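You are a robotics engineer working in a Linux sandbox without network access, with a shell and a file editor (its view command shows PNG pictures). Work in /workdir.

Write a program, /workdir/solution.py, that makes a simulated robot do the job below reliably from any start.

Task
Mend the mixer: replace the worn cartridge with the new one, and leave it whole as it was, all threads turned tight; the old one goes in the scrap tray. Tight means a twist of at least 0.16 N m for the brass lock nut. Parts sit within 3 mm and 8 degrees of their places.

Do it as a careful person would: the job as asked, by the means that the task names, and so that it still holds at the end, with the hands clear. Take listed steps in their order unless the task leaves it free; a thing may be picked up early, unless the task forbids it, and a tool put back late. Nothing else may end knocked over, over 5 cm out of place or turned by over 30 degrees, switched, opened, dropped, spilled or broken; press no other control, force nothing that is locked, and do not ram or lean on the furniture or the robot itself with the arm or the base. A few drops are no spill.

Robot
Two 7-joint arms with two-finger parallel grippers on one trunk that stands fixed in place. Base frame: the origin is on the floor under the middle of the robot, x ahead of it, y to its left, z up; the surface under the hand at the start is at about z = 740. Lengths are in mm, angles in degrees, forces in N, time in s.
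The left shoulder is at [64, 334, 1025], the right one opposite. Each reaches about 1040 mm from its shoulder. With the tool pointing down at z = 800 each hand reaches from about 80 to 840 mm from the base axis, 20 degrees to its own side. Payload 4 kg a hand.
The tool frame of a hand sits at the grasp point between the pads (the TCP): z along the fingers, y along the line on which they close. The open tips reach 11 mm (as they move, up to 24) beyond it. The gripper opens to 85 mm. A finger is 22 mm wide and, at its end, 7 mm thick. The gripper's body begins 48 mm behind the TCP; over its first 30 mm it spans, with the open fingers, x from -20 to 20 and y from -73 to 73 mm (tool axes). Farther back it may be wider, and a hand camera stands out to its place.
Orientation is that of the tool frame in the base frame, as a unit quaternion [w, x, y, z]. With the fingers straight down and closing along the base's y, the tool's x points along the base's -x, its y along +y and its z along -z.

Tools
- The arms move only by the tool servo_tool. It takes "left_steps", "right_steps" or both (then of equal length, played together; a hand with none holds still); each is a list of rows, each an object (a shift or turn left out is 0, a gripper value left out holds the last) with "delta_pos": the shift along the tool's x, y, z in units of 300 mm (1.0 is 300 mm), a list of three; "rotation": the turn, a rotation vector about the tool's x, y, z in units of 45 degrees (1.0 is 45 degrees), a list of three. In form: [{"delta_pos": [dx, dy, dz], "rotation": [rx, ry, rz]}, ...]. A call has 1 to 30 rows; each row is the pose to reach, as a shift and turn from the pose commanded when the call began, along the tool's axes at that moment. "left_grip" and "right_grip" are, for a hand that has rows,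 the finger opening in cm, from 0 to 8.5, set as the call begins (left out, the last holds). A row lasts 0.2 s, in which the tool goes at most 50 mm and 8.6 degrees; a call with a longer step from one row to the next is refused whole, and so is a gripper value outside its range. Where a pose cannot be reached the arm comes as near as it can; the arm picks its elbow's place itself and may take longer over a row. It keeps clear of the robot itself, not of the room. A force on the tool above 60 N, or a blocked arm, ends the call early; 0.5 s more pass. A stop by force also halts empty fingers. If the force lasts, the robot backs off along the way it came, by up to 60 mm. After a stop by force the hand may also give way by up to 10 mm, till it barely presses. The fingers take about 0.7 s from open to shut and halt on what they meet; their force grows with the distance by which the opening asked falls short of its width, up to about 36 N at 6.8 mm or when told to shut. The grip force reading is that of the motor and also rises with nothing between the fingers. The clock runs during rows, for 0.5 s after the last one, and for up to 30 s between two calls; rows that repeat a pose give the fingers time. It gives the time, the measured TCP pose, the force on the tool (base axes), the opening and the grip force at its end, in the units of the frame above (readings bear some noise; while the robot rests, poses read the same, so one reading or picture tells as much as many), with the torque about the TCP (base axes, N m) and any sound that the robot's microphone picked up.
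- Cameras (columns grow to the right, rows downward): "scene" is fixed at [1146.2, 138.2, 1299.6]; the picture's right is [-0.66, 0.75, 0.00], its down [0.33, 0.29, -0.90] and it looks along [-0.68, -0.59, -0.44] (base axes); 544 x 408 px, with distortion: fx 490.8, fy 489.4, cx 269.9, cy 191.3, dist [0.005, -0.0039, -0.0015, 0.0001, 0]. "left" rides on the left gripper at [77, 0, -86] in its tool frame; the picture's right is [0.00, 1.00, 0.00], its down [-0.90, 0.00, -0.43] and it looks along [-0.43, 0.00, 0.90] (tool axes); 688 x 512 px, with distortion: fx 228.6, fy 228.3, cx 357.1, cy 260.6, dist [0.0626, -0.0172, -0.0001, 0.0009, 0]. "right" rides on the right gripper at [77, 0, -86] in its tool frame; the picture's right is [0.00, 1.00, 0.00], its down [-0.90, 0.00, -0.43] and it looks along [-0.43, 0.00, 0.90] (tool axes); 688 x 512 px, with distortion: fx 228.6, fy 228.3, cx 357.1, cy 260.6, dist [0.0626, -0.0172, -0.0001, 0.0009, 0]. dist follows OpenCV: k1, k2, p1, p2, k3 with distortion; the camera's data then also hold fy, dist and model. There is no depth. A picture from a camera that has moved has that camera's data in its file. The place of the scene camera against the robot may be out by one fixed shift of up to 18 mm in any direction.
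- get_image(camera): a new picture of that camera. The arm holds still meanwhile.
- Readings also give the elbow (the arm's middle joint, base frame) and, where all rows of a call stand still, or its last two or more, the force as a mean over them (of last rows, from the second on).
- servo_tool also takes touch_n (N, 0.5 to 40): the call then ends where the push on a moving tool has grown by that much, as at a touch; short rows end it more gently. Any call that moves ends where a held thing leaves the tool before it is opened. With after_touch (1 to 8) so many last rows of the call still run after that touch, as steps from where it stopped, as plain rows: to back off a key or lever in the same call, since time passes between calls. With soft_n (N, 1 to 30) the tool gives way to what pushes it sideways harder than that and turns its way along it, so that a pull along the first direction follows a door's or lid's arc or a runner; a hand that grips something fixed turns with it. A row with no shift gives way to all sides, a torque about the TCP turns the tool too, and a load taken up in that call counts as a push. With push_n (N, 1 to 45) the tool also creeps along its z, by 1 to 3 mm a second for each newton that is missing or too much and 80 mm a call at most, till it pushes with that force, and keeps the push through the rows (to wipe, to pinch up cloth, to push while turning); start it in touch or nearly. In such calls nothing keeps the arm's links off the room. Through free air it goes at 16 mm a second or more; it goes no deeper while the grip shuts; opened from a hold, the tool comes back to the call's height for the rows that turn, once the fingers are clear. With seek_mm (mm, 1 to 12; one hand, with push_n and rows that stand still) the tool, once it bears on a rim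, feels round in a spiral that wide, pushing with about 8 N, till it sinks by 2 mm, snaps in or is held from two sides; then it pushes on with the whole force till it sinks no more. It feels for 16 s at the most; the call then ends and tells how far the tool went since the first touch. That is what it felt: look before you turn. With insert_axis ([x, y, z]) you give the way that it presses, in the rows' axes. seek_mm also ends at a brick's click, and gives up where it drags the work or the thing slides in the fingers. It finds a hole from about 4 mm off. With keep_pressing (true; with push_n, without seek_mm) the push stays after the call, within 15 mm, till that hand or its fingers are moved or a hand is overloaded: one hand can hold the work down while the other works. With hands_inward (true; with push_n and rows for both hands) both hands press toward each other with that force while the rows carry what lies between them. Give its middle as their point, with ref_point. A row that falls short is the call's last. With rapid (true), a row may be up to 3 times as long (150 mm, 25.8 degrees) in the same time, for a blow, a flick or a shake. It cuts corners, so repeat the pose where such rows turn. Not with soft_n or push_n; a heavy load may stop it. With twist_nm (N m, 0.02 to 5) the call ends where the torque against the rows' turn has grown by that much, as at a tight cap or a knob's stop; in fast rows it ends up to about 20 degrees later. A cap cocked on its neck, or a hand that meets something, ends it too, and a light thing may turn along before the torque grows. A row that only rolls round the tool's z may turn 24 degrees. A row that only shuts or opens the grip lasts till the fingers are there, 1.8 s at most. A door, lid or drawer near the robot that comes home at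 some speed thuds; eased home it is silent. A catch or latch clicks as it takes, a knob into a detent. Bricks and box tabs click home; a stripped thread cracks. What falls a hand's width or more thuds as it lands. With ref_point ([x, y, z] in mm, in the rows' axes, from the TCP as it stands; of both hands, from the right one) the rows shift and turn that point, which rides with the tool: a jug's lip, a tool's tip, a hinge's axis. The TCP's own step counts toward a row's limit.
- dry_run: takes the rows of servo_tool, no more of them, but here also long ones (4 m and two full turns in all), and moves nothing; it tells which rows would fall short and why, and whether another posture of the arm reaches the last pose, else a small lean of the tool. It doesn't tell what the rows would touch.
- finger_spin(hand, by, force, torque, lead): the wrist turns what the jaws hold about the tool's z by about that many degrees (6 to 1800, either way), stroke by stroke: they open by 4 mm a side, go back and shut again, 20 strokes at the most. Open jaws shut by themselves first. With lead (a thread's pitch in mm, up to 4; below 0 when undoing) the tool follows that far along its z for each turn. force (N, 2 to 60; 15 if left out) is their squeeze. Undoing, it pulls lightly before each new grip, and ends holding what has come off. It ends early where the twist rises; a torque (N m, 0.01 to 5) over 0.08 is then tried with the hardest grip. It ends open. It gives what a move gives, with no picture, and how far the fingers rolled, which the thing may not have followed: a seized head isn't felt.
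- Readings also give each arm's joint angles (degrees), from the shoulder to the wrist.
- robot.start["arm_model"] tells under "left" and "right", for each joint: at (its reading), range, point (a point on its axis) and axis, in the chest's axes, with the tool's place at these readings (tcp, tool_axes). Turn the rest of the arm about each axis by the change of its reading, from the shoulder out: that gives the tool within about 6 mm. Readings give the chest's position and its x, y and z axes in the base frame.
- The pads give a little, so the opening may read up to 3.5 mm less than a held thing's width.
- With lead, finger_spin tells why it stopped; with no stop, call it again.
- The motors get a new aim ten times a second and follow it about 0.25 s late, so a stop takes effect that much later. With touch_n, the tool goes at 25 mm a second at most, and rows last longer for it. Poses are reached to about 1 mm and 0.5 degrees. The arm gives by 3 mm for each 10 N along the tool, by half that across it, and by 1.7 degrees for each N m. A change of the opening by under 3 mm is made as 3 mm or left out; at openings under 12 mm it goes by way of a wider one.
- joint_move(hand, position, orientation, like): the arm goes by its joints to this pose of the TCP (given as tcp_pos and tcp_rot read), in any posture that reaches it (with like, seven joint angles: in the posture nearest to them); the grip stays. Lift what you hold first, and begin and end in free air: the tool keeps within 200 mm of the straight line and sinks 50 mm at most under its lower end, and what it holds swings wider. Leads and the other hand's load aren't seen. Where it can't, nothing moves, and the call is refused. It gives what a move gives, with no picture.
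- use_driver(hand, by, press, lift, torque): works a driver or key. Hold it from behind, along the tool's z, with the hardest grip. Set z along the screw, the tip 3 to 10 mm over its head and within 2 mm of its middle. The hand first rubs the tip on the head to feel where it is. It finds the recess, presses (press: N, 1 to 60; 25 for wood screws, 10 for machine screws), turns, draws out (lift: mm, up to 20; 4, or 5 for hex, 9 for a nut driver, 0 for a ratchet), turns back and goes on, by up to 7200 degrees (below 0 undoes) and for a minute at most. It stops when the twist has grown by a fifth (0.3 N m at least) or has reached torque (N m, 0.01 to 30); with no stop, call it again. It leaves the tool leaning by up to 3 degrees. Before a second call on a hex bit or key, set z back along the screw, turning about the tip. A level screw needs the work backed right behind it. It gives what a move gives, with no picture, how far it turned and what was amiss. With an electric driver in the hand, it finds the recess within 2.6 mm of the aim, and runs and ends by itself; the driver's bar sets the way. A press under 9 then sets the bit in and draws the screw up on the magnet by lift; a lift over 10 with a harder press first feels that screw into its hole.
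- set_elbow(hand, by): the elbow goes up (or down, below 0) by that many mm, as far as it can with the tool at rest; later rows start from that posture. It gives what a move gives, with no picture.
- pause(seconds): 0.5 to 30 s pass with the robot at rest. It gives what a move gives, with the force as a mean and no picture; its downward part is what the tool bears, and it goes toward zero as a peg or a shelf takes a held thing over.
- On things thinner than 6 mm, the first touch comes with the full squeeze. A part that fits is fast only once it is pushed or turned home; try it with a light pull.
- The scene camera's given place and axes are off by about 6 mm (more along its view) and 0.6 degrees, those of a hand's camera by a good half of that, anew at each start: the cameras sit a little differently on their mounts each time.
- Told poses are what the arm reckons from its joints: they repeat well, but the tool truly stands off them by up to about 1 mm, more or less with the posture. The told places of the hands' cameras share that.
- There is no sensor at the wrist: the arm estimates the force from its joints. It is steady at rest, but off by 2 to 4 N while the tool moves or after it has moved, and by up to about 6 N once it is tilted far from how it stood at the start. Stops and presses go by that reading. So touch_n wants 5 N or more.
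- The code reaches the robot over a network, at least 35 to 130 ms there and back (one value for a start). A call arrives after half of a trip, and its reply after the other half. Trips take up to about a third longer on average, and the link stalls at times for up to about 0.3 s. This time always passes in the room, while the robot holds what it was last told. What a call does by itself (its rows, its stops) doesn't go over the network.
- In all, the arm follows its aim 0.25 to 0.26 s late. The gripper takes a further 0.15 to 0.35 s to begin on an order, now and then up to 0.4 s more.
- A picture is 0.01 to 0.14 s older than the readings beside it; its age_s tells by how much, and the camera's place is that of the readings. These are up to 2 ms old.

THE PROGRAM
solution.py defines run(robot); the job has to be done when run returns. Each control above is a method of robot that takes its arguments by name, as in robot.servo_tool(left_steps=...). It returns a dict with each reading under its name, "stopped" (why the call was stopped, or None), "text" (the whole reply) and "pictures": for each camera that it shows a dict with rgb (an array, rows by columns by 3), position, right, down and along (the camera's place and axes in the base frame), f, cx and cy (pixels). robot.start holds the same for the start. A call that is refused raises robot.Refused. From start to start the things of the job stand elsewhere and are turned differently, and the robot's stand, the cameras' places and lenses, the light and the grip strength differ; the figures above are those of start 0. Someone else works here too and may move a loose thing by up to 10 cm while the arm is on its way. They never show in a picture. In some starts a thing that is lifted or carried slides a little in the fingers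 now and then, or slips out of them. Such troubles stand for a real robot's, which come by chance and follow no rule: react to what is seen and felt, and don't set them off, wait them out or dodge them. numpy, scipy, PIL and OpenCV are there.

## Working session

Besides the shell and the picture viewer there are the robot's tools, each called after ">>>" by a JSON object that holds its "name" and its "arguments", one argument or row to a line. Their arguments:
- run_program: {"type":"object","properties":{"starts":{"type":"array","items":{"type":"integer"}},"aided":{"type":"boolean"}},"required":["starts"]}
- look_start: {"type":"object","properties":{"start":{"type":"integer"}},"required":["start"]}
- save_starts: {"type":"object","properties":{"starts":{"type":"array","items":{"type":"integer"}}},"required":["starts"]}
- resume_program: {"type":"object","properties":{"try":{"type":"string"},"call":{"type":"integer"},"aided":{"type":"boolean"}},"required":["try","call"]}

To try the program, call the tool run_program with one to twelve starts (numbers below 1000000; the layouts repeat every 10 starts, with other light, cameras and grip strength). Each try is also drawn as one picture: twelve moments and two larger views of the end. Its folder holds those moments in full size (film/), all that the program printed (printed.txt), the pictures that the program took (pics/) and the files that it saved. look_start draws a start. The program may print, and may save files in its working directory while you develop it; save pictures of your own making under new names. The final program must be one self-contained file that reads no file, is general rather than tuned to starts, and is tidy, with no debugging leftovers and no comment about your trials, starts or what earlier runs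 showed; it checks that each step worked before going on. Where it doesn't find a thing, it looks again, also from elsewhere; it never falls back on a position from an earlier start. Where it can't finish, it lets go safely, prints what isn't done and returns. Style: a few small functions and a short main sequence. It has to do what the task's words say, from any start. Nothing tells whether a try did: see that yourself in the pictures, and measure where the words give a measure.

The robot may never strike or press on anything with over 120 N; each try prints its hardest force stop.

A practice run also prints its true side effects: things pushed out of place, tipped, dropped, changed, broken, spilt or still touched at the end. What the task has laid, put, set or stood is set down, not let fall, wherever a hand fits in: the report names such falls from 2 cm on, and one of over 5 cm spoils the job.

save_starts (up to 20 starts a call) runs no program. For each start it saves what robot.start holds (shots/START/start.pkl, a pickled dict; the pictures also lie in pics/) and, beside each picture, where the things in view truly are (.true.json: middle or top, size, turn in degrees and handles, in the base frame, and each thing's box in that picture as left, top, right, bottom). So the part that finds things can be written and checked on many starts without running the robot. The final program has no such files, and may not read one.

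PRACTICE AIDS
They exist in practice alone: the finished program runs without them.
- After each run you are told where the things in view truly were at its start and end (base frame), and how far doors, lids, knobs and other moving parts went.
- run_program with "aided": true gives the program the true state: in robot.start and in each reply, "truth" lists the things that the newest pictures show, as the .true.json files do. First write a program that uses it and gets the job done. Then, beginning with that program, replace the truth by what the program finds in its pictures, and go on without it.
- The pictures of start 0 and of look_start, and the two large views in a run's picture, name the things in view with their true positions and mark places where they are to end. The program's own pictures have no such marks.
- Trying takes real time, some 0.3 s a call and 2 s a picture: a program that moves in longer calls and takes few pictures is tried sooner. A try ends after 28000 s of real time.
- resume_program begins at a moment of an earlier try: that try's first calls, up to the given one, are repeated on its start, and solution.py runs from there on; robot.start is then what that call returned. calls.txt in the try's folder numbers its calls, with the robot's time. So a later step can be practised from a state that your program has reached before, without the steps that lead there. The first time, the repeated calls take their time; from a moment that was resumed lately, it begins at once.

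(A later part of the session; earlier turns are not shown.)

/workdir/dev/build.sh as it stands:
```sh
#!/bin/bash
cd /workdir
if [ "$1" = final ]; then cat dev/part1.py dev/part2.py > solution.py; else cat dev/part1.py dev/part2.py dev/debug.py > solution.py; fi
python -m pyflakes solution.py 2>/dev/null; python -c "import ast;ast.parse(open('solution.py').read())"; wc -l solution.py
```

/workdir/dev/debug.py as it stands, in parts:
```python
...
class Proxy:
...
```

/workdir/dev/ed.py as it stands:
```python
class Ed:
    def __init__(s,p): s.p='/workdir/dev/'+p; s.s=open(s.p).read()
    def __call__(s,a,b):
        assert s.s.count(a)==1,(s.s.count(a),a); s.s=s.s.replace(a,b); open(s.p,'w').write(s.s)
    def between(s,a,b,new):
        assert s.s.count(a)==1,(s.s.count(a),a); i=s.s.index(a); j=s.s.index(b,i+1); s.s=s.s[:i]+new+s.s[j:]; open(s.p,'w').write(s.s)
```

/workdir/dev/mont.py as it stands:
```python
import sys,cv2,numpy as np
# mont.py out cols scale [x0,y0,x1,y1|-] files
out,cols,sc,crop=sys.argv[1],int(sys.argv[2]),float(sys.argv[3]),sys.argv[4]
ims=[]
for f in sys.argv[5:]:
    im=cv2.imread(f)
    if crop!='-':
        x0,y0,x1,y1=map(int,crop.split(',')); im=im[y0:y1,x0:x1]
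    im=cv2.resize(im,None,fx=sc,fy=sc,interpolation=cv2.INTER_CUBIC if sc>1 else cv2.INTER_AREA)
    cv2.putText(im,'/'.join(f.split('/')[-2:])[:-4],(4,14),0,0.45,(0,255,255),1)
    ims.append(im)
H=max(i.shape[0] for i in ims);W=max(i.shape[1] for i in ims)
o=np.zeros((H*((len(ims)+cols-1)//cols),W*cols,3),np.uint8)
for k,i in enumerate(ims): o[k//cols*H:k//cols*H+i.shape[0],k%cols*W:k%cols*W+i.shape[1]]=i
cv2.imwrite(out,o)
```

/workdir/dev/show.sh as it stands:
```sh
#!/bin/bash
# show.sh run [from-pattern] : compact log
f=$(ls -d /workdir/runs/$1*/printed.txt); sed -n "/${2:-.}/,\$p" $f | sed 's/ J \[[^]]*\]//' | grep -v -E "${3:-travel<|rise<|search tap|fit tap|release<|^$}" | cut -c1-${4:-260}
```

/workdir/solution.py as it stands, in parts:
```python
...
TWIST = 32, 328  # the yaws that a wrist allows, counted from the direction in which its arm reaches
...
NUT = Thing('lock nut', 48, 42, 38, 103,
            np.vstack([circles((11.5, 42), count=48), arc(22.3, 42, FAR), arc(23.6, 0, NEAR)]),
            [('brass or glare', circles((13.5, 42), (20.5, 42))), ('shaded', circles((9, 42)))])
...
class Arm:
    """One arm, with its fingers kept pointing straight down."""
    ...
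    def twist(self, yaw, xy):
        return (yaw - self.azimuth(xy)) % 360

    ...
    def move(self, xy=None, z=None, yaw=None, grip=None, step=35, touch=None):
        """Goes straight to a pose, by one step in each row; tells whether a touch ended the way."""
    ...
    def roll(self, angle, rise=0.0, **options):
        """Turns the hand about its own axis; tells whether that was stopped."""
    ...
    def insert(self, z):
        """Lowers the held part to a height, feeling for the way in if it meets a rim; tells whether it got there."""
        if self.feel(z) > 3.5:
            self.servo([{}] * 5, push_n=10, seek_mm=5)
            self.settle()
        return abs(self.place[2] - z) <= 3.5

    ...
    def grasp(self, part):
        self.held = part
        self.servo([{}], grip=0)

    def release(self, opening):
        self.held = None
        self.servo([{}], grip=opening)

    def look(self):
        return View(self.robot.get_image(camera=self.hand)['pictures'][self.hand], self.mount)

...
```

View /tmp/m.png

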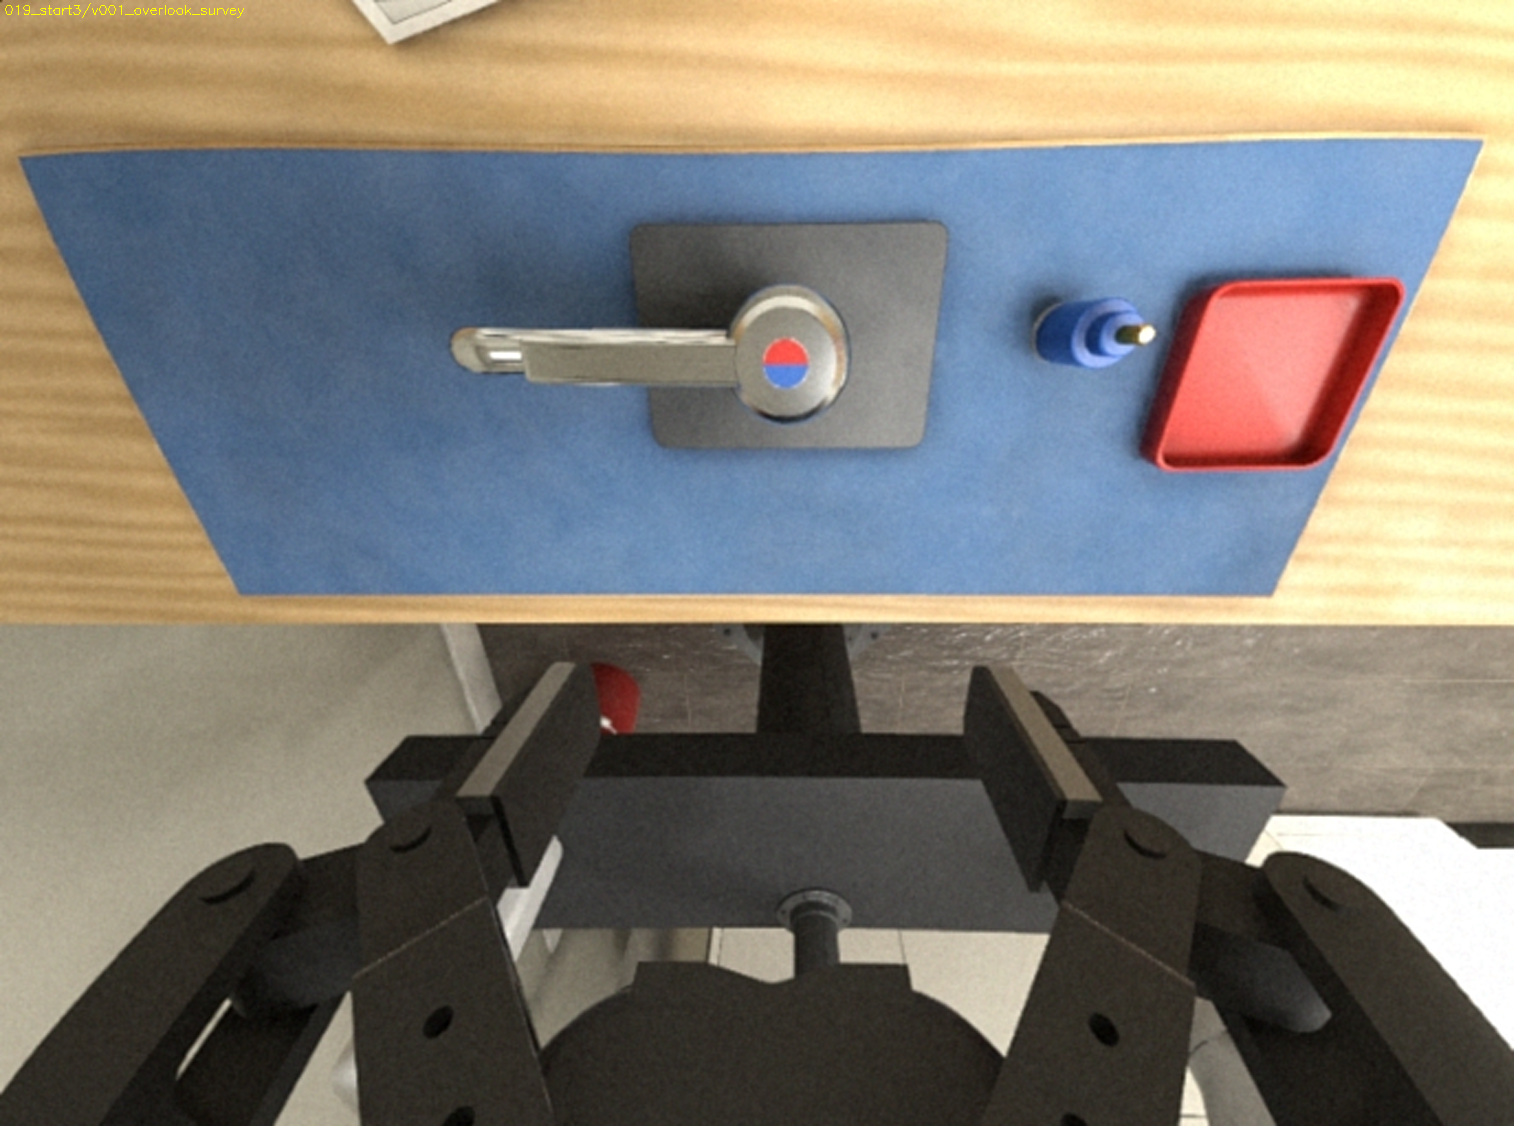

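>>> {"name": "run_program", "arguments": {
  "starts": [20,25,27,28],
  "aided": true
}}

```text
start 20: the program ran to its end; ended at 519 s after 228 calls; force stops 0; side effects: none; picture: runs/020_start20/film.png
truly, at the start (base frame, mm): new cartridge middle [477.0, -357.0, 796.0], turned -7.0 degrees; tap lever middle [699.0, -320.0, 913.0], turned -135.0 degrees; chrome shroud middle [672.0, -347.0, 877.0], turned -135.0 degrees; scrap tray top [465.0, -513.0, 755.0], turned 30.0 degrees; scrap tray middle [465.0, -513.0, 763.0], turned -150.0 degrees
truly, at the end (base frame, mm): new cartridge middle [673.0, -347.0, 872.0], turned -7.0 degrees; tap lever middle [701.0, -320.0, 913.0], turned -136.0 degrees; chrome shroud middle [673.0, -347.0, 877.0], turned -134.0 degrees; worn cartridge middle [461.0, -515.0, 800.0], turned -135.0 degrees; scrap tray top [466.0, -513.0, 755.0], turned 30.0 degrees; scrap tray middle [466.0, -513.0, 763.0], turned -150.0 degrees
1   36   42   76  -24   77 -124]   
[499.2] travel<view_tap r [ 673.4 -346.9  977.6] yaw 45.2 F [-1.1 -1.8 -1.6] open 42.0 J [  13   48   39   51  -28   88 -118]   
        TRUE tap lever [700.0, -319.0, 965.0] yaw -134.0 tilt 1 [952.0, 977.0]
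[499.2] look v033_view_tap_put_on
      . search tap r150 [ 676.5 -351.7  750.7   45.     0. ] 0.79  (1.0s)
      . fit tap [ 675.5 -347.   750.7   45.     0. ] from [ 675.1 -347.2  750.7   45.     0. ] c 0.37  
      . fit tap [ 675.5 -346.9  750.7   45.     0. ] from [ 676.5 -351.7  750.7   45.     0. ] c 0.37  
      . fit lever [ 673.4 -346.9  951.1   45.9    0. ] from [ 673.4 -346.9  949.6   45.2    0. ] c 0.85 ERR [-0.2 -0.6 -0.9] tilt 1.0 yaw -0.1 
[501.9] put_on r [ 674.1 -346.1  977.6] yaw 44.2 F [-1.3 -1.4 -1.2] open 42.0 J [  13   48   39   51  -28   88 -120]   
[505.6] feel<new r [ 673.9 -346.8  927.8] yaw 44.2 F [-1.2 -0.2  1.5] open 42.0 J [  15   50   40   57  -30   81 -117] {'touch_n': 6.5} STOP row 16 (right hand): TOUCH 
      . feel -0.4 
[506.8] release<put_on r [ 673.9 -346.8  927.7] yaw 44.2 F [-0.7 -0.1  0.3] open 61.9 J [  15   50   40   57  -30   81 -117] {'right_grip': 6.2}  
[507.9] put_on r [ 673.9 -347.   977.7] yaw 44.2 F [-1.6  0.7 -0.1] open 61.9 J [  14   49   40   51  -29   88 -119]   
[509.4] travel<view_tap r [ 673.5 -347.1  977.4] yaw 45.2 F [-2.1  0.6 -0.2] open 85.1 J [  14   48   40   51  -29   88 -118] {'right_grip': 8.5}  
        TRUE tap lever [701.0, -320.0, 913.0] yaw -136.0 tilt 3 [897.0, 928.0]
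[509.4] look v034_view_tap_put_on
      . search tap r150 [ 677.  -343.7  750.7   48.     0. ] 0.86  (1.2s)
      . fit tap [ 675.4 -347.2  750.7   45.2    0. ] from [ 675.5 -347.   750.7   45.     0. ] c 0.38  
      . fit tap [ 675.4 -347.2  750.7   45.2    0. ] from [ 677.  -343.7  750.7   48.     0. ] c 0.38  
      . search lever r4 [ 673.5 -347.3  901.7   45.     0. ] 1.00 ERR [-0.2 -0.9  4.7] tilt 3.0 yaw 1.0 
      . on_tap lever True 0.98 
      . search lever r30 [ 673.5 -347.3  901.7   45.     0. ] 1.00 ERR [-0.2 -0.9  4.7] tilt 3.0 yaw 1.0 
      . fit lever [ 674.2 -346.9  901.7   44.2    0. ] from [ 673.5 -347.3  901.7   45.     0. ] c 0.69 ERR [ 0.5 -0.5  4.7] tilt 3.0 yaw 0.2 
The mixer is mended.
[517.1] rest<switch r [ 414.5 -431.7 1080.1] yaw -147.8 F [-1.3  0.7 -1.3] open 85.1 J [-6  8 12 92 -2 80 50] {'right_grip': 8.5}  
[519.1] rest<switch r [ 339.8 -455.9 1109.2] yaw -100.0 F [-1.8 -0.5 -1.3] open 85.1 J [-12  -1  12  96   0  85 104] {'right_grip': 8.5}

start 25: the program ran to its end; ended at 351 s after 164 calls; force stops 0; side effects: none; picture: runs/020_start25/film.png
truly, at the start (base frame, mm): new cartridge middle [667.0, -71.0, 796.0], turned -177.0 degrees; tap lever middle [621.0, 118.0, 913.0], turned -90.0 degrees; chrome shroud middle [621.0, 80.0, 877.0], turned -90.0 degrees; scrap tray top [460.0, -76.0, 755.0], turned 96.0 degrees; mixer tap body middle [621.0, 117.0, 809.0], turned -90.0 degrees; blue work board middle [576.0, 110.0, 745.0], turned -90.0 degrees; scrap tray middle [460.0, -76.0, 763.0], turned -84.0 degrees
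truly, at the end (base frame, mm): new cartridge middle [590.0, -78.0, 796.0], turned -177.0 degrees; thrust ring middle [681.0, 330.0, 755.0], turned -75.0 degrees; tap lever middle [501.0, 229.0, 763.0], turned -90.0 degrees; brass lock nut middle [551.0, 331.0, 772.0], turned -91.0 degrees; chrome shroud middle [491.0, 60.0, 775.0], turned -60.0 degrees; worn cartridge middle [457.0, -82.0, 800.0], turned -90.0 degrees; scrap tray top [460.0, -76.0, 755.0], turned 96.0 degrees
eft_grip': 8.5}  
[309.3] travel<locate r [ 580.2 -133.5  997.6] yaw 90.5 F [ 0.  -0.8  1. ] open 85.1 J [  31   37   21   65  -13   81 -102]   
[309.3] look v026_locate_park
      . search new cartridge r450 [472.2 314.3 750.3 101.8   0. ] 0.00 ERR [-117.8  392.3   -0.7] tilt 0.0 
[315.2] rest<switch r [ 343.7 -454.6 1108.9] yaw -100.0 F [ 0.1 -0.4  0.6] open 85.1 J [-11  -1  13  96   0  85 104] {'right_grip': 8.5}  
[317.8] travel<locate l [580.6 358.7 997. ] yaw 90.6 F [-0.7 -1.4 -0.5] open 85.1 J [ 17  34  37  74 -20  79 108]   
[317.8] look v027_locate_park
      . search new cartridge r450 [670.2 544.3 750.3  71.4   0. ] 0.00 ERR [ 80.2 622.3  -0.7] tilt 0.0 
[323.4] travel<locate l [580.2 133.5 997.3] yaw -105.1 F [-1.9 -2.1  2.2] open 85.1 J [ 52  49  72  67 -46  93 -65]   
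[324.6] travel<locate l [579.8 112.5 996.9] yaw -89.4 F [-0.4  0.2  0.4] open 85.1 J [ 53  52  76  64 -50  96 -82]   
[324.6] look v028_locate_park
      . search new cartridge r450 [670.2 544.3 750.3  75.5   0. ] 0.00 ERR [ 80.2 622.3  -0.7] tilt 0.0 
[330.5] rest<switch l [ 349.5  440.1 1103.6] yaw 107.8 F [-1.8 -1.1  0.1] open 85.1 J [44 -4 62 98  4 84 90] {'left_grip': 8.5}  
[331.4] rest<switch l [ 338.2  455.3 1109.2] yaw 100.2 F [-2.2 -1.6  2.4] open 85.1 J [48 -7 65 98  6 85 97] {'left_grip': 8.5}  
[334.6] travel<locate r [ 579.9 -133.2  996.9] yaw -89.7 F [ 0.5 -1.1  0.2] open 85.1 J [19 36 -4 65  2 79 68]   
[334.6] look v029_locate_park
      . search new cartridge r450 [472.2 314.3 750.3 106.2   0. ] 0.00 ERR [-117.8  392.3   -0.7] tilt 0.0 
[338.7] rest<switch r [ 343.9 -454.9 1109.7] yaw -99.8 F [0.3 0.8 1.5] open 85.1 J [-12  -1  12  96   0  85 104] {'right_grip': 8.5}  
[343.6] travel<locate l [ 569.   362.1 1001.6] yaw -97.2 F [-0.2  0.5  1.3] open 85.1 J [ 35  51  86  77 -51  96 -40]   
[344.6] travel<locate l [580.  357.8 996.8] yaw -89.6 F [-1.1 -1.8  2.2] open 85.1 J [ 34  52  87  75 -53  96 -48]   
[344.6] look v030_locate_park
      . search new cartridge r450 [670.2 544.3 750.3  50.2   0. ] 0.00 ERR [ 80.2 622.3  -0.7] tilt 0.0 
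Stopped: the new cartridge was not found standing on the board within reach. Not done: put_on new cartridge, put_on thrust ring, put_on lock nut, put_on shroud, put_on lever
[350.2] rest<switch l [ 349.2  450.6 1103.7] yaw 108.0 F [-1.4 -0.7 -0.3] open 85.1 J [47 -4 67 97  3 84 92] {'left_grip': 8.5}  
[351.2] rest<switch l [ 337.8  454.7 1109.1] yaw 99.7 F [-0.4 -0.8  0.9] open 85.1 J [48 -7 65 98  7 85 97] {'left_grip': 8.5}

start 27: the program ran to its end; ended at 659 s after 286 calls; force stops 0; side effects: none; picture: runs/020_start27/film.png
truly, at the start (base frame, mm): new cartridge middle [585.0, -61.0, 796.0], turned -37.0 degrees; tap lever middle [621.0, 118.0, 913.0], turned -90.0 degrees; chrome shroud middle [621.0, 80.0, 877.0], turned -90.0 degrees; scrap tray top [572.0, -189.0, 755.0], turned -180.0 degrees; scrap tray middle [572.0, -189.0, 763.0], turned 0.0 degrees
truly, at the end (base frame, mm): tap lever middle [622.0, 119.0, 913.0], turned -90.0 degrees; chrome shroud middle [622.0, 80.0, 877.0], turned -90.0 degrees; worn cartridge middle [574.0, -186.0, 800.0], turned -98.0 degrees
] {'touch_n': 10}  
[637.8] grasp<pick l [503.  181.8 776.9] yaw 91.0 F [ 0.4 -0.9  0.7] open 42.0 J [ 21  42   4 102  -5  37  75] {'left_grip': 0.0}  
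[639.2] pick<take l [503.1 181.8 806.9] yaw 91.0 F [ 0.6 -0.9 -0.7] open 42.0 J [ 22  38   6 101  -5  41  75]   
[641.0] rise<travel l [502.8 182.4 978.2] yaw 91.0 F [ 0.1 -0.5 -1. ] open 42.0 J [22 25  5 88 -2 68 73]   
[642.7] travel<view_tap l [623.1  82.1 977.4] yaw 90.6 F [ 1.1 -0.9 -1.1] open 42.0 J [26 46  6 50 -4 84 68]   
        TRUE tap lever [622.0, 120.0, 964.0] yaw -90.0 tilt 0 [952.0, 977.0]
[642.7] look v038_view_tap_put_on
      . search tap r150 [626.4  77.9 750.9  90.    0. ] 0.84  (1.2s)
      . fit tap [624.3  81.5 750.9  90.5   0. ] from [623.9  82.1 750.9  90.5   0. ] c 0.38  
      . fit tap [624.2  81.5 750.9  90.5   0. ] from [626.4  77.9 750.9  90.    0. ] c 0.38  
      . fit lever [623.1  82.1 952.7  90.1   0. ] from [623.1  82.1 949.4  90.5   0. ] c 0.82 ERR [1.1 0.1 0.7] tilt 0.0 yaw 0.1 
[645.7] put_on l [623.6  82.2 977.5] yaw 90.6 F [ 0.3 -1.  -1.2] open 42.0 J [26 46  6 50 -4 84 68]   
[649.4] feel<new l [623.3  81.3 928.1] yaw 90.6 F [ 1.1 -1.6  1.3] open 42.0 J [26 47  5 56 -4 77 68] {'touch_n': 6.5} STOP row 16 (left hand): TOUCH 
      . feel 1.5 
[650.6] release<put_on l [623.3  81.3 928. ] yaw 90.6 F [ 1.6 -1.7  0.5] open 62.1 J [26 47  5 56 -4 77 68] {'left_grip': 6.2}  
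[651.8] put_on l [623.1  81.1 977.5] yaw 90.6 F [ 1.5 -0.7 -1.2] open 62.1 J [26 46  5 50 -4 84 68]   
[652.8] travel<view_tap l [624.1  81.1 977.9] yaw 90.6 F [ 1.6 -0.3 -0.4] open 85.2 J [26 46  5 50 -4 84 68] {'left_grip': 8.5}  
        TRUE tap lever [622.0, 119.0, 913.0] yaw -90.0 tilt 3 [897.0, 928.0]
[652.8] look v039_view_tap_put_on
      . search tap r150 [619.1  85.  750.9  90.    0. ] 0.85  (1.3s)
      . fit tap [623.6  81.7 750.9  90.6   0. ] from [624.3  81.5 750.9  90.5   0. ] c 0.38  
      . fit tap [623.7  81.7 750.9  90.6   0. ] from [619.1  85.  750.9  90.    0. ] c 0.38  
      . search lever r4 [624.8  81.8 901.9  96.    0. ] 0.96 ERR [2.8 0.8 4.9] tilt 3.0 yaw 6.0 
      . on_tap lever True 0.95 
      . search lever r30 [624.8  81.8 901.9  96.    0. ] 0.96 ERR [2.8 0.8 4.9] tilt 3.0 yaw 6.0 
      . fit lever [623.4  82.4 901.9  90.3   0. ] from [624.8  81.8 901.9  96.    0. ] c 0.70 ERR [1.4 1.4 4.9] tilt 3.0 yaw 0.3 
The mixer is mended.
[659.0] rest<switch l [ 342.7  455.5 1109.8] yaw 100.0 F [ 0.  -1.  -0.1] open 84.8 J [ -6  -1  18  96   0  85 104] {'left_grip': 8.5}

start 28: the program ran to its end; ended at 588 s after 254 calls; force stops 0; side effects: mixer body was pushed out of place; picture: runs/020_start28/film.png
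truly, at the start (base frame, mm): new cartridge middle [682.0, 38.0, 796.0], turned -96.0 degrees; tap lever middle [721.0, 218.0, 913.0], turned -90.0 degrees; chrome shroud middle [721.0, 180.0, 877.0], turned -90.0 degrees; scrap tray top [605.0, -96.0, 755.0], turned 129.0 degrees; mixer tap body middle [721.0, 217.0, 809.0], turned -90.0 degrees; blue work board middle [676.0, 210.0, 745.0], turned -90.0 degrees
truly, at the end (base frame, mm): new cartridge middle [682.0, 39.0, 796.0], turned -96.0 degrees; thrust ring middle [688.0, 428.0, 755.0], turned -41.0 degrees; tap lever middle [594.0, 219.0, 763.0], turned -104.0 degrees; brass lock nut middle [729.0, 368.0, 772.0], turned 34.0 degrees; chrome shroud middle [581.0, 100.0, 775.0], turned -89.0 degrees; worn cartridge middle [605.0, -95.0, 800.0], turned -69.0 degrees
40.5 998.5] yaw 112.0 F [ 0.5 -0.6  1.6] open 85.2 J [ 29  60  24  18 -21 104 -89]   
[541.6] look v037_locate_scrap
      . search worn cartridge r450 [823.3 -58.7 752.   22.2   0. ] 0.49 ERR [218.3  36.3  -3. ] tilt 0.0 
[547.3] rest<switch r [ 342.9 -454.4 1108.9] yaw -100.0 F [1.4 0.  1. ] open 85.2 J [ -5  -1  19  96   0  85 104] {'right_grip': 8.5}  
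[550.5] travel<locate l [677.2 456.6 998.5] yaw 111.8 F [ 0.1 -1.7 -0.5] open 85.2 J [ -1  50  34  41 -26  94  91]   
[550.5] look v038_locate_scrap
      . search worn cartridge r450 [789.3 645.3 752.   72.2   0. ] 0.60 ERR [184.3 740.3  -3. ] tilt 0.0 
[556.4] travel<locate l [677.8 232.6 998.9] yaw -83.8 F [ 0.5 -2.1 -0.8] open 85.2 J [ 28  55  63  44 -48  99 -85]   
[557.6] travel<locate l [677.2 211.3 998.7] yaw -68.6 F [ 0.9  0.5 -0.1] open 85.2 J [  29   56   65   43  -49  100 -102]   
[557.6] look v039_locate_scrap
      . search worn cartridge r450 [841.3 461.3 752.   42.9   0. ] 0.58 ERR [236.3 556.3  -3. ] tilt 0.0 
[563.7] rest<switch l [ 378.8  423.3 1095.6] yaw 124.1 F [ 0.1 -2.1 -0.3] open 85.2 J [27  2 46 96 -2 83 75] {'left_grip': 8.5}  
[565.2] rest<switch l [ 335.5  453.5 1109.9] yaw 100.0 F [ 1.8 -1.6 -0.7] open 85.2 J [ 25  -4  47  97   3  86 101] {'left_grip': 8.5}  
[569.3] travel<locate r [663.5 -40.5 998.1] yaw -68.1 F [-1.5 -0.8  1.2] open 85.2 J [ 26  60   2  16  -2 104  87]   
[569.3] look v040_locate_scrap
      . search worn cartridge r450 [ 775.3 -204.7  752.   -59.3    0. ] 0.49 ERR [ 170.3 -109.7   -3. ] tilt 0.0 
[574.2] rest<switch r [ 342.3 -454.3 1109. ] yaw -100.0 F [1.4 0.5 1.3] open 85.2 J [ -5  -1  18  96   0  85 104] {'right_grip': 8.5}  
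[579.2] travel<locate l [ 634.4  456.4 1012. ] yaw -92.3 F [-1.5 -0.7 -1.2] open 85.2 J [ 12  52  70  54 -47  98 -50]   
[580.8] travel<locate l [677.5 457.2 998.9] yaw -68.2 F [-1.4  0.3 -0.2] open 85.2 J [  7  57  69  41 -53 102 -80]   
[580.8] look v041_locate_scrap
      . search worn cartridge r450 [833.3 439.3 752.  -25.5   0. ] 0.59 ERR [228.3 534.3  -3. ] tilt 0.0 
Stopped: the worn cartridge was not found standing on the board within reach. Not done: scrap worn cartridge, put_on new cartridge, put_on thrust ring, put_on lock nut, put_on shroud, put_on lever
[586.7] rest<switch l [ 378.5  454.4 1096. ] yaw 124.1 F [ 0.3  1.5 -0.3] open 85.2 J [24  4 50 94 -4 83 82] {'left_grip': 8.5}  
[588.1] rest<switch l [ 336.2  453.7 1109.6] yaw 100.1 F [-0.5 -0.3 -0.8] open 85.2 J [ 26  -4  47  98   3  85 101] {'left_grip': 8.5}
```

```bash
cd /workdir; dev/show.sh 020_start25 "step 7 " "rise<|search tap|fit tap|release<" 200| head -50; echo; dev/show.sh 020_start28 "step 4 " "rise<|search tap|release<|grasp<" 200 | head -90
```

```text
=== [240] step 7 after call 115: put_on new cartridge
[246.5] rest<switch l [ 338.2  455.1 1108.6] yaw 99.7 F [-0.2 -0.9  0.3] open 85.1 {'left_grip': 8.5}  
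[250.5] travel<hover r [669.6 -64.2 975.4] yaw -89.4 F [ 0.8 -1.4 -0.3] open 57.1 {'right_grip': 5.7}  
[251.9] travel<hover r [670.9 -66.  887.4] yaw -89.4 F [ 0.3 -0.7  1.7] open 57.1   
[251.9] look v020_locate_pick
      . search new cartridge r150 [666.7 -65.7 750.3 -93.2   0. ] 0.62 ERR [-0.3  5.3 -0.7] tilt 0.0 
      . fit new cartridge [667.9 -68.8 750.3 -93.2   0. ] from [666.7 -65.7 750.3 -93.2   0. ] c 0.69 ERR [ 0.9  2.2 -0.7] tilt 0.0 
[253.4] travel<pick r [667.4 -68.6 887.7] yaw -89.4 F [ 0.1 -0.5  1.4] open 57.1   
[257.0] pick<take r [667.2 -69.4 817.4] yaw -89.4 F [ 0.8 -1.4 -0.1] open 57.1 {'touch_n': 10}  
[258.8] grasp<pick r [667.7 -69.1 817.8] yaw -89.4 F [ 0.7 -2.1  1.9] open 34.7 {'right_grip': 0.0}  
[260.2] pick<take r [667.8 -69.4 847.5] yaw -89.4 F [-0.7  0.8 -1.2] open 34.7   
      . free_spot new cartridge [590.5 -77.2 750.3  90.5   0. ] 
[263.4] travel<set_down r [590.1 -77.4 976.9] yaw -89.4 F [-0.5  0.2 -0.2] open 34.7   
[264.9] travel<set_down r [590.6 -77.  846.8] yaw -89.4 F [0.5 0.5 0.7] open 34.7   
[267.5] feel<new r [590.9 -76.8 817.8] yaw -89.4 F [-0.2 -1.5  1. ] open 34.7 {'touch_n': 6.5} STOP row 10 (right hand): TOUCH 
      . feel 0.5 
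[270.1] set_down<park r [590.6 -76.6 886.9] yaw -89.9 F [ 0.4 -1.5 -0.3] open 54.9   
[271.5] travel<hover r [590.6 -76.6 886.7] yaw -89.9 F [ 0.4 -1.5 -0.3] open 57.7 {'right_grip': 5.7}  
        TRUE new cartridge [590.0, -78.0, 796.0] yaw -177.0 tilt 0 [751.0, 842.0]
[271.5] look v021_locate_park
      . search new cartridge r150 [590.5 -73.2 750.3 -90.4   0. ] 0.57 ERR [ 0.5  4.8 -0.7] tilt 0.0 
      . search new cartridge r150 [722.5  68.8 750.3  27.4   0. ] 0.00 ERR [132.5 146.8  -0.7] tilt 0.0 
[277.2] rest<switch r [ 343.2 -454.1 1110.3] yaw -100.1 F [ 0.1 -0.9  0.5] open 85.1 {'right_grip': 8.5}  
[280.7] travel<locate l [578.8 110.9 996.2] yaw -179.9 F [0.5 0.1 0.9] open 85.1   
[281.6] travel<locate l [580.  111.8 996.3] yaw -179.5 F [0.1 0.4 1.3] open 85.1   
[281.6] look v022_locate_park
      . search new cartridge r450 [670.2 544.3 750.3  87.9   0. ] 0.00 ERR [ 80.2 622.3  -0.7] tilt 0.0 
[286.0] rest<switch l [ 337.2  454.3 1108.9] yaw 99.7 F [ 0.8 -0.7  2. ] open 85.1 {'left_grip': 8.5}  
[289.2] travel<locate r [ 579.9 -132.4  996.6] yaw -179.3 F [-1.5 -1.1  2.2] open 85.1   
[289.2] look v023_locate_park
      . search new cartridge r450 [472.2 314.3 750.3 112.5   0. ] 0.00 ERR [-117.8  392.3   -0.7] tilt 0.0 
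[293.1] rest<switch r [ 343.6 -454.3 1110.6] yaw -100.0 F [-0.2 -0.1  0.5] open 85.1 {'right_grip': 8.5}  
[296.1] travel<locate l [580.5 358.5 996.6] yaw -179.5 F [-1.5 -1.3  0.4] open 85.1   
[296.1] look v024_locate_park
      . search new cartridge r450 [670.2 544.3 750.3  85.1   0. ] 0.00 ERR [ 80.2 622.3  -0.7] tilt 0.0 
[299.9] travel<locate l [580.6 111.9 996.8] yaw 90.6 F [-1.4 -0.9  1.4] open 85.1   
[299.9] look v025_locate_park
      . search new cartridge r450 [670.2 544.3 750.3  80.1   0. ] 0.00 ERR [ 80.2 622.3  -0.7] tilt 0.0 
[304.1] rest<switch l [ 337.5  455.4 1109.9] yaw 99.8 F [-0.1 -1.  -0.2] open 85.1 {'left_grip': 8.5}  
[309.3] travel<locate r [ 580.2 -133.5  997.6] yaw 90.5 F [ 0.  -0.8  1. ] open 85.1   
[309.3] look v026_locate_park
      . search new cartridge r450 [472.2 314.3 750.3 101.8   0. ] 0.00 ERR [-117.8  392.3   -0.7] tilt 0.0 
[315.2] rest<switch r [ 343.7 -454.6 1108.9] yaw -100.0 F [ 0.1 -0.4  0.6] open 85.1 {'right_grip': 8.5}  
[317.8] travel<locate l [580.6 358.7 997. ] yaw 90.6 F [-0.7 -1.4 -0.5] open 85.1   
[317.8] look v027_locate_park
      . search new cartridge r450 [670.2 544.3 750.3  71.4   0. ] 0.00 ERR [ 80.2 622.3  -0.7] tilt 0.0 
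[323.4] travel<locate l [580.2 133.5 997.3] yaw -105.1 F [-1.9 -2.1  2.2] open 85.1   
[324.6] travel<locate l [579.8 112.5 996.9] yaw -89.4 F [-0.4  0.2  0.4] open 85.1   
[324.6] look v028_locate_park
      . search new cartridge r450 [670.2 544.3 750.3  75.5   0. ] 0.00 ERR [ 80.2 622.3  -0.7] tilt 0.0 

=== [138] step 4 after call 68: take_off lock nut
[142.3] travel<view_tap l [716.4 183.4 979.3] yaw 90.3 F [ 0.4 -1.  -1.5] open 68.8 {'left_grip': 6.8}  
[142.3] look v016_view_tap_lift_off
      . fit tap [721.2 182.2 752.   90.4   0. ] from [721.1 182.6 752.   90.4   0. ] c 0.44  
      . fit tap [721.2 182.3 752.   90.4   0. ] from [716.3 185.7 752.   90.    0. ] c 0.44  
      . on_tap lock nut True 0.95 
[145.2] lift_off<take l [720.8 181.6 959. ] yaw 90.3 F [-0.5  1.6  0. ] open 68.8   
[148.8] lift_off<take l [720.8 182.  892.5] yaw 90.3 F [-1.  -1.3 -1.2] open 68.8 {'touch_n': 10}  
[151.9] roll<restart_stroke l [720.7 181.7 892.7] yaw 18.8 F [ 1.  -0.3  0.8] open 57.6   
[159.1] roll<unscrew l [720.6 180.5 894.8] yaw -44.7 F [-2.5 -3.1 -0.5] open 47.5   
[165.8] roll<restart_stroke l [721.2 182.5 894.1] yaw 18.8 F [ 0.  -0.9 -0.7] open 58.0   
[173.0] roll<unscrew l [720.7 180.6 897.3] yaw -44.7 F [-0.5 -4.8  2. ] open 46.8   
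[179.8] roll<restart_stroke l [720.1 181.6 895.4] yaw 18.9 F [-0.3 -2.   1.6] open 58.3   
[187.1] roll<unscrew l [720.4 180.9 898.1] yaw -45.0 F [-3.3 -1.3  0.5] open 46.8   
[194.6] roll<restart_stroke l [721.3 182.  897.9] yaw 19.0 F [ 0.7 -0.9  0.6] open 58.3   
[202.2] roll<unscrew l [720.7 180.7 899.6] yaw -44.8 F [-0.8 -4.9 -1.3] open 47.2   
[209.0] roll<restart_stroke l [720.4 181.7 898.6] yaw 18.9 F [ 1.5 -1.8 -0.2] open 58.3   
[216.1] roll<unscrew l [720.8 181.5 901.2] yaw -44.6 F [-0.5 -0.7 -0.9] open 47.5   
[217.9] unscrew<lift_off l [720.9 182.5 911.3] yaw -44.8 F [ 0.  -1.  -2.2] open 47.5 {'touch_n': 8}  
[219.9] lift_off<take l [720.6 182.5 977.1] yaw -44.7 F [ 0.7 -1.9  2. ] open 3.1  STOP row 7 (left hand): the held thing left the tool; the commanded pose is now the measured one 
Trying again: the lock nut is not in the fingers.
[221.5] release l [720.7 182.2 977.9] yaw -44.8 F [ 1.2 -2.   2. ] open 68.0 {'left_grip': 6.8}  
[222.7]  l [721.1 182.3 979.4] yaw -44.8 F [ 0.4 -2.4  2. ] open 68.0   
[228.7] travel<view_tap l [716.  182.3 979. ] yaw 152.5 F [ 0.1 -0.7 -0.7] open 68.0 {'left_grip': 6.8}  
[231.1] travel<view_tap l [715.7 183.3 978.9] yaw 90.2 F [0.8 0.1 1.1] open 68.0 {'left_grip': 6.8}  
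        TRUE thrust ring [722.0, 181.0, 887.0] yaw -91.0 tilt 0 [883.0, 892.0]
        TRUE brass lock nut [721.0, 181.0, 883.0] yaw -62.0 tilt 0 [862.0, 904.0]
[231.1] look v017_view_tap_lift_off
      . fit tap [720.7 183.2 752.   90.4   0. ] from [721.2 182.2 752.   90.4   0. ] c 0.41  
      . fit tap [720.7 183.3 752.   90.5   0. ] from [716.3 185.3 752.   90.    0. ] c 0.41  
      . on_tap lock nut True 0.99 
[233.8] lift_off<take l [720.5 183.  959.4] yaw 90.3 F [-0.9 -3.  -0.2] open 68.0   
[237.5] lift_off<take l [720.  183.6 893.1] yaw 90.2 F [ 1.  -0.7 -0.1] open 68.0 {'touch_n': 10}  
[240.1] roll<restart_stroke l [720.6 183.  893.4] yaw 19.1 F [ 1.  -2.5 -0.4] open 58.0   
[248.0] roll<unscrew l [726.3 167.3 898.7] yaw -45.0 F [ 2.7 -6.7 -2.3] open 0.0  STOP row 13 (left hand): the held thing left the tool; the commanded pose is now the measured one 
Trying again: the lock nut is not in the fingers.
[250.7] release l [726.6 167.9 899.6] yaw -44.8 F [ 1.  -1.2  0.3] open 68.4 {'left_grip': 6.8}  
[252.7]  l [724.4 170.6 959.8] yaw -45.3 F [-0.7 -1.9 -1. ] open 68.4   
[258.9] travel<view_tap l [715.6 181.  978.9] yaw 152.2 F [0.5 0.2 0.4] open 68.4 {'left_grip': 6.8}  
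[261.3] travel<view_tap l [716.4 183.2 978.6] yaw 90.3 F [-1.2  0.8  0.2] open 68.4 {'left_grip': 6.8}  
        TRUE thrust ring [705.0, 193.0, 887.0] yaw -87.0 tilt 0 [883.0, 892.0]
        TRUE brass lock nut [705.0, 193.0, 883.0] yaw -56.0 tilt 0 [862.0, 904.0]
        TRUE worn cartridge [705.0, 193.0, 872.0] yaw -86.0 tilt 0 [827.0, 918.0]
        TRUE mixer tap body [701.0, 230.0, 809.0] yaw -85.0 tilt 0 [751.0, 867.0]
[261.3] look v018_view_tap_lift_off
      . fit tap [707.7 167.2 752.   96.1   0. ] from [720.7 183.2 752.   90.4   0. ] c 0.29  
      . fit tap [704.7 195.8 752.   95.7   0. ] from [700.5 194.  752.   96.    0. ] c 0.38  
[263.9] travel<view_tap l [704.4 195.1 979.3] yaw 95.8 F [0.2 0.4 0.6] open 68.4 {'left_grip': 6.8}  
[263.9] look v019_view_tap_lift_off
      . fit tap [704.4 195.9 752.   95.7   0. ] from [704.6 195.9 752.   95.7   0. ] c 0.40  
      . fit tap [704.4 196.  752.   95.7   0. ] from [699.8 198.9 752.   96.    0. ] c 0.40  
      . on_tap lock nut True 0.99 
[266.8] lift_off<take l [703.7 195.9 958.9] yaw 95.8 F [-0.7 -1.  -0.3] open 68.4   
[270.4] lift_off<take l [704.  195.8 892.6] yaw 95.7 F [ 0.7 -2.4 -0.5] open 68.4 {'touch_n': 10}  
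[273.3] roll<restart_stroke l [704.5 195.6 893. ] yaw 19.8 F [ 0.1  0.3 -1. ] open 58.3   
[280.4] roll<unscrew l [706.5 198.  896.3] yaw -44.7 F [1.4 0.9 0.8] open 47.5   
[286.9] roll<restart_stroke l [703.6 195.3 894.1] yaw 19.8 F [ 0.2 -3.5  0.4] open 58.0   
[291.9] roll<unscrew l [713.2 185.2 905.5] yaw 150.9 F [-0.1 -1.9  0.3] open 0.0  STOP row 6 (left hand): the held thing left the tool; the commanded pose is now the measured one 
Trying again: the lock nut is not in the fingers.
[293.6] release l [713.1 184.7 904.3] yaw 150.9 F [ 0.9 -0.1  0.9] open 68.4 {'left_grip': 6.8}  
[295.6]  l [713.3 185.  964.6] yaw 151.0 F [-0.3 -0.6 -1.4] open 68.4   
[298.8] travel<view_tap l [703.8 196.2 978.8] yaw 95.5 F [ 0.6 -1.7 -0.3] open 68.4 {'left_grip': 6.8}  
        TRUE thrust ring [673.0, 198.0, 887.0] yaw -88.0 tilt 0 [883.0, 892.0]
        TRUE brass lock nut [675.0, 198.0, 883.0] yaw -56.0 tilt 0 [862.0, 904.0]
        TRUE worn cartridge [674.0, 198.0, 872.0] yaw -87.0 tilt 0 [827.0, 918.0]
        TRUE mixer tap body [672.0, 235.0, 809.0] yaw -86.0 tilt 0 [751.0, 867.0]
[298.8] look v020_view_tap_lift_off
      . fit tap [711.4 202.5 752.   92.2   0. ] from [704.4 195.9 752.   95.7   0. ] c 0.24  
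      . fit tap [674.6 200.4 752.   95.2   0. ] from [676.5 198.9 752.   93.    0. ] c 0.41  
[301.3] travel<view_tap l [674.4 200.7 978.3] yaw 94.9 F [ 0.9 -1.9 -0.4] open 68.4 {'left_grip': 6.8}  
[301.3] look v021_view_tap_lift_off
      . fit tap [674.5 200.7 752.   94.4   0. ] from [674.6 200.4 752.   95.2   0. ] c 0.44  
      . fit tap [674.5 200.7 752.   94.4   0. ] from [669.8 203.5 752.   96.    0. ] c 0.44  
      . on_tap lock nut True 0.98 
[304.0] lift_off<take l [674.1 200.2 958.9] yaw 94.9 F [-0.2 -1.9  1.9] open 68.4   
[307.6] lift_off<take l [673.7 200.2 892.2] yaw 94.9 F [ 0.6 -0.5  3.2] open 68.4 {'touch_n': 10}  
[310.6] roll<restart_stroke l [674.5 200.9 893.1] yaw 19.7 F [-2.  -1.1  0. ] open 58.3   
[317.6] roll<unscrew l [677.1 202.5 895.1] yaw -44.9 F [6.7 2.9 0.3] open 47.5   
[324.3] roll<restart_stroke l [674.5 200.3 894.3] yaw 19.5 F [-1.3 -1.3 -1.3] open 58.0   
[330.2] roll<unscrew l [688.4 202.5 903.1] yaw -145.1 F [ 8.9 -0.4 -3.9] open 0.0  STOP row 9 (left hand): the held thing left the tool; the commanded pose is now the measured one 
Trying again: the lock nut is not in the fingers.
[332.5] release l [688.2 202.8 904. ] yaw -145.2 F [ 0.4 -0.8  2.3] open 68.0 {'left_grip': 6.8}  
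[334.5]  l [683.6 200.8 964. ] yaw -145.7 F [-0.5 -1.7  0.4] open 68.0   
[339.3] travel<view_tap l [674.4 200.2 979.2] yaw 94.5 F [-2.8 -0.8 -0.9] open 68.0 {'left_grip': 6.8}  
        TRUE thrust ring [668.0, 205.0, 888.0] yaw -42.0 tilt 2 [882.0, 893.0]
        TRUE tap lever [594.0, 219.0, 763.0] yaw -104.0 tilt 0 [751.0, 776.0]
        TRUE brass lock nut [668.0, 202.0, 885.0] yaw 28.0 tilt 8 [860.0, 910.0]
        TRUE worn cartridge [668.0, 206.0, 873.0] yaw -69.0 tilt 2 [826.0, 919.0]
        TRUE mixer tap body [654.0, 242.0, 809.0] yaw -69.0 tilt 0 [751.0, 867.0]
[339.3] look v022_view_tap_lift_off
```

```bash
cd /workdir; python dev/mont.py /tmp/m.png 3 0.75 - runs/020_start25/v0{01,20,21,22,25,26}*.png runs/020_start28/v0{17,22}*.png $(ls runs/020_start28/v*locate_scrap.png | head -1); grep -n "worn cartridge r150" runs/020_start28/printed.txt | head -3; sed -n 85,100p runs/020_start28/calls.txt
```

```text
361:      . search worn cartridge r150 [605.5 -97.5 756.  112.2   0. ] 0.96 ERR [ 0.5 -2.5  1. ] tilt 0.0 
363:      . search worn cartridge r150 [ 615.5 -121.5  756.   112.     0. ] 0.44 ERR [ 10.5 -26.5   1. ] tilt 0.0 
382:      . search worn cartridge r150 [651.3 235.3 752.  102.2   0. ] 0.70 ERR [ 46.3 330.3  -3. ] tilt 0.0 
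85 187.1 s servo_tool
86 189.1 s servo_tool
87 194.6 s servo_tool
88 196.6 s servo_tool
89 202.2 s servo_tool
90 203.4 s servo_tool
91 209.0 s servo_tool
92 210.7 s servo_tool
93 216.1 s servo_tool
94 217.9 s servo_tool
95 219.9 s servo_tool
96 221.5 s servo_tool
97 222.7 s servo_tool
98 223.7 s servo_tool
99 228.7 s servo_tool
100 231.1 s servo_tool
```

View /tmp/m.png

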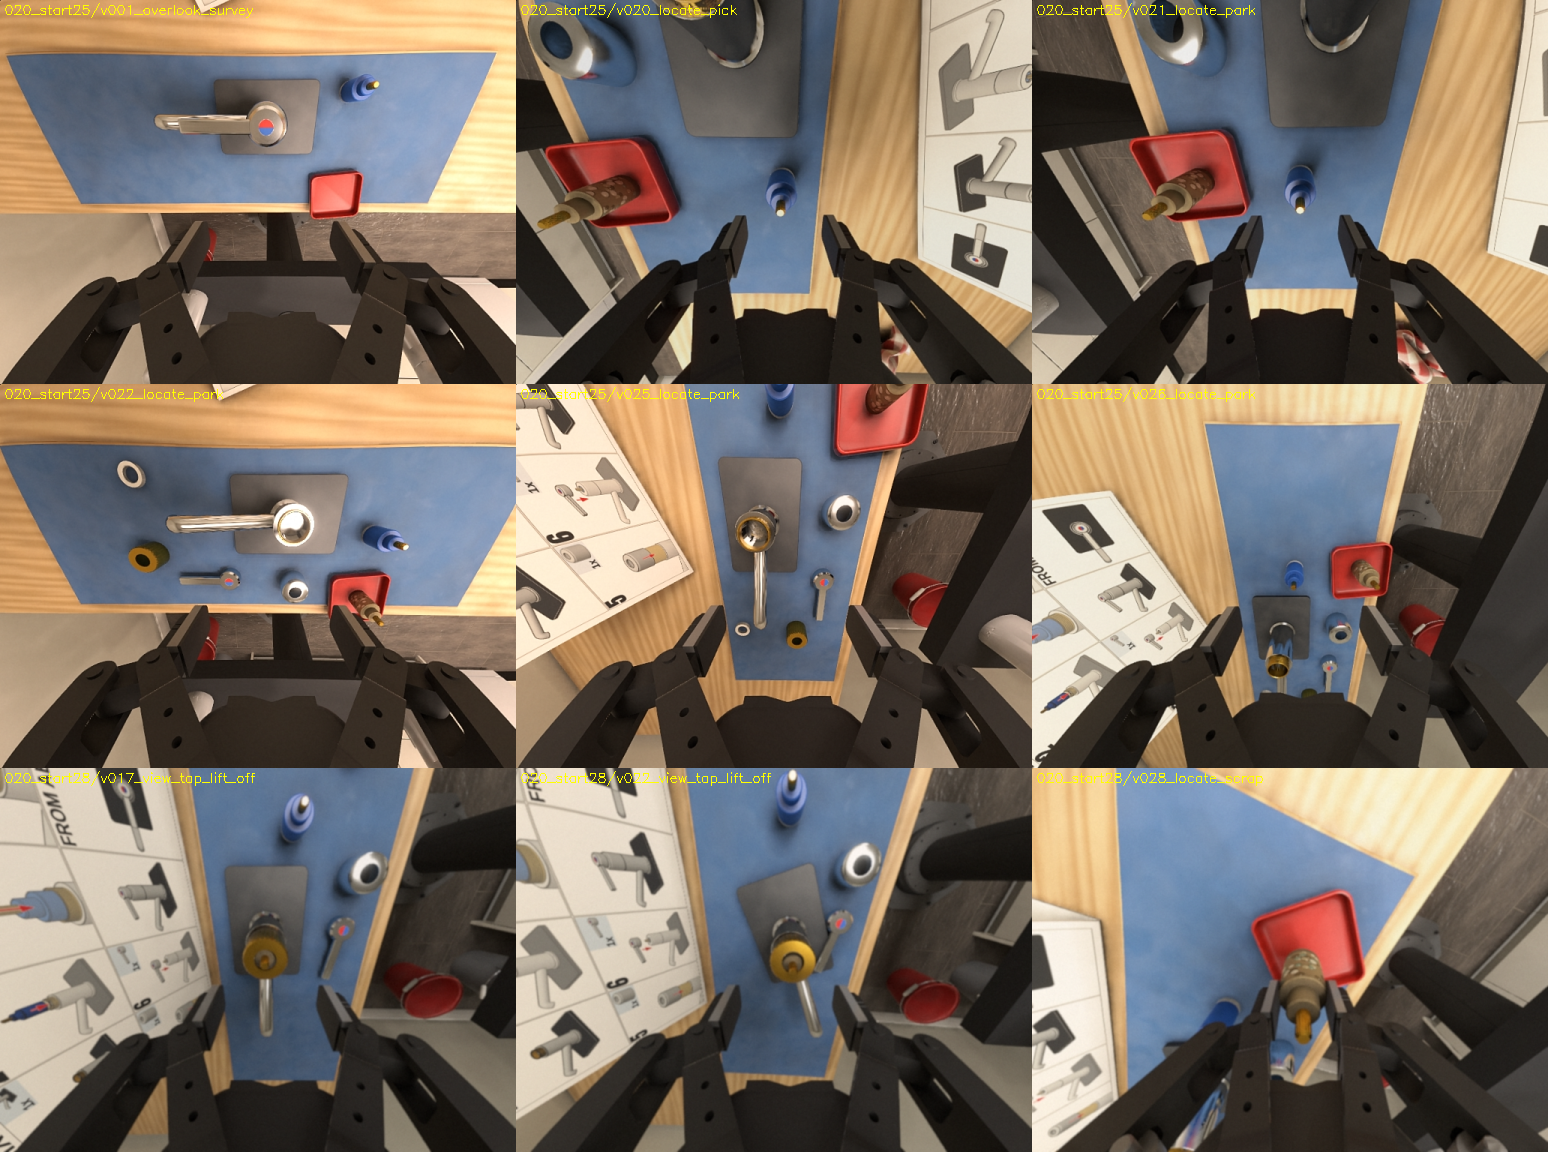

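```bash
cd /workdir; python - <<'EOF'
import sys; sys.path.insert(0,'dev')
from ed import Ed
e=Ed('debug.py')
e("""F {np.array(g('wrist_force'))} open""","""F {np.array(g('wrist_force'))} T {g('torque')[2]:.2f} open""")
EOF
dev/build.sh; cat >> solution.py <<'EOF'
def run(robot):
    robot = Proxy(robot); a = Arm(robot, 'left'); tap = np.array([720.5, 183.])
    a.look()
    a.move(tap, 959); a.move(z=893, step=5, touch=10)
    a.release(58); a.roll(TWIST[0] - a.twist(a.aim_yaw, a.aim)); a.grasp(NUT)
    try:
        for k in range(12):
            a.roll(24, 0.13, twist_nm=0.5)
            if k % 4 == 0: a.look()
        a.look()
        a.move(z=a.aim[2] + 10, step=2, touch=8); a.look()
    except Mishap as e: print(e); a.look()
EOF
sed -n 100,104p runs/020_start28/calls.txt
```

```text
915 solution.py
100 231.1 s servo_tool
101 231.2 s get_image
102 233.8 s servo_tool
103 237.5 s servo_tool
104 238.5 s servo_tool
```

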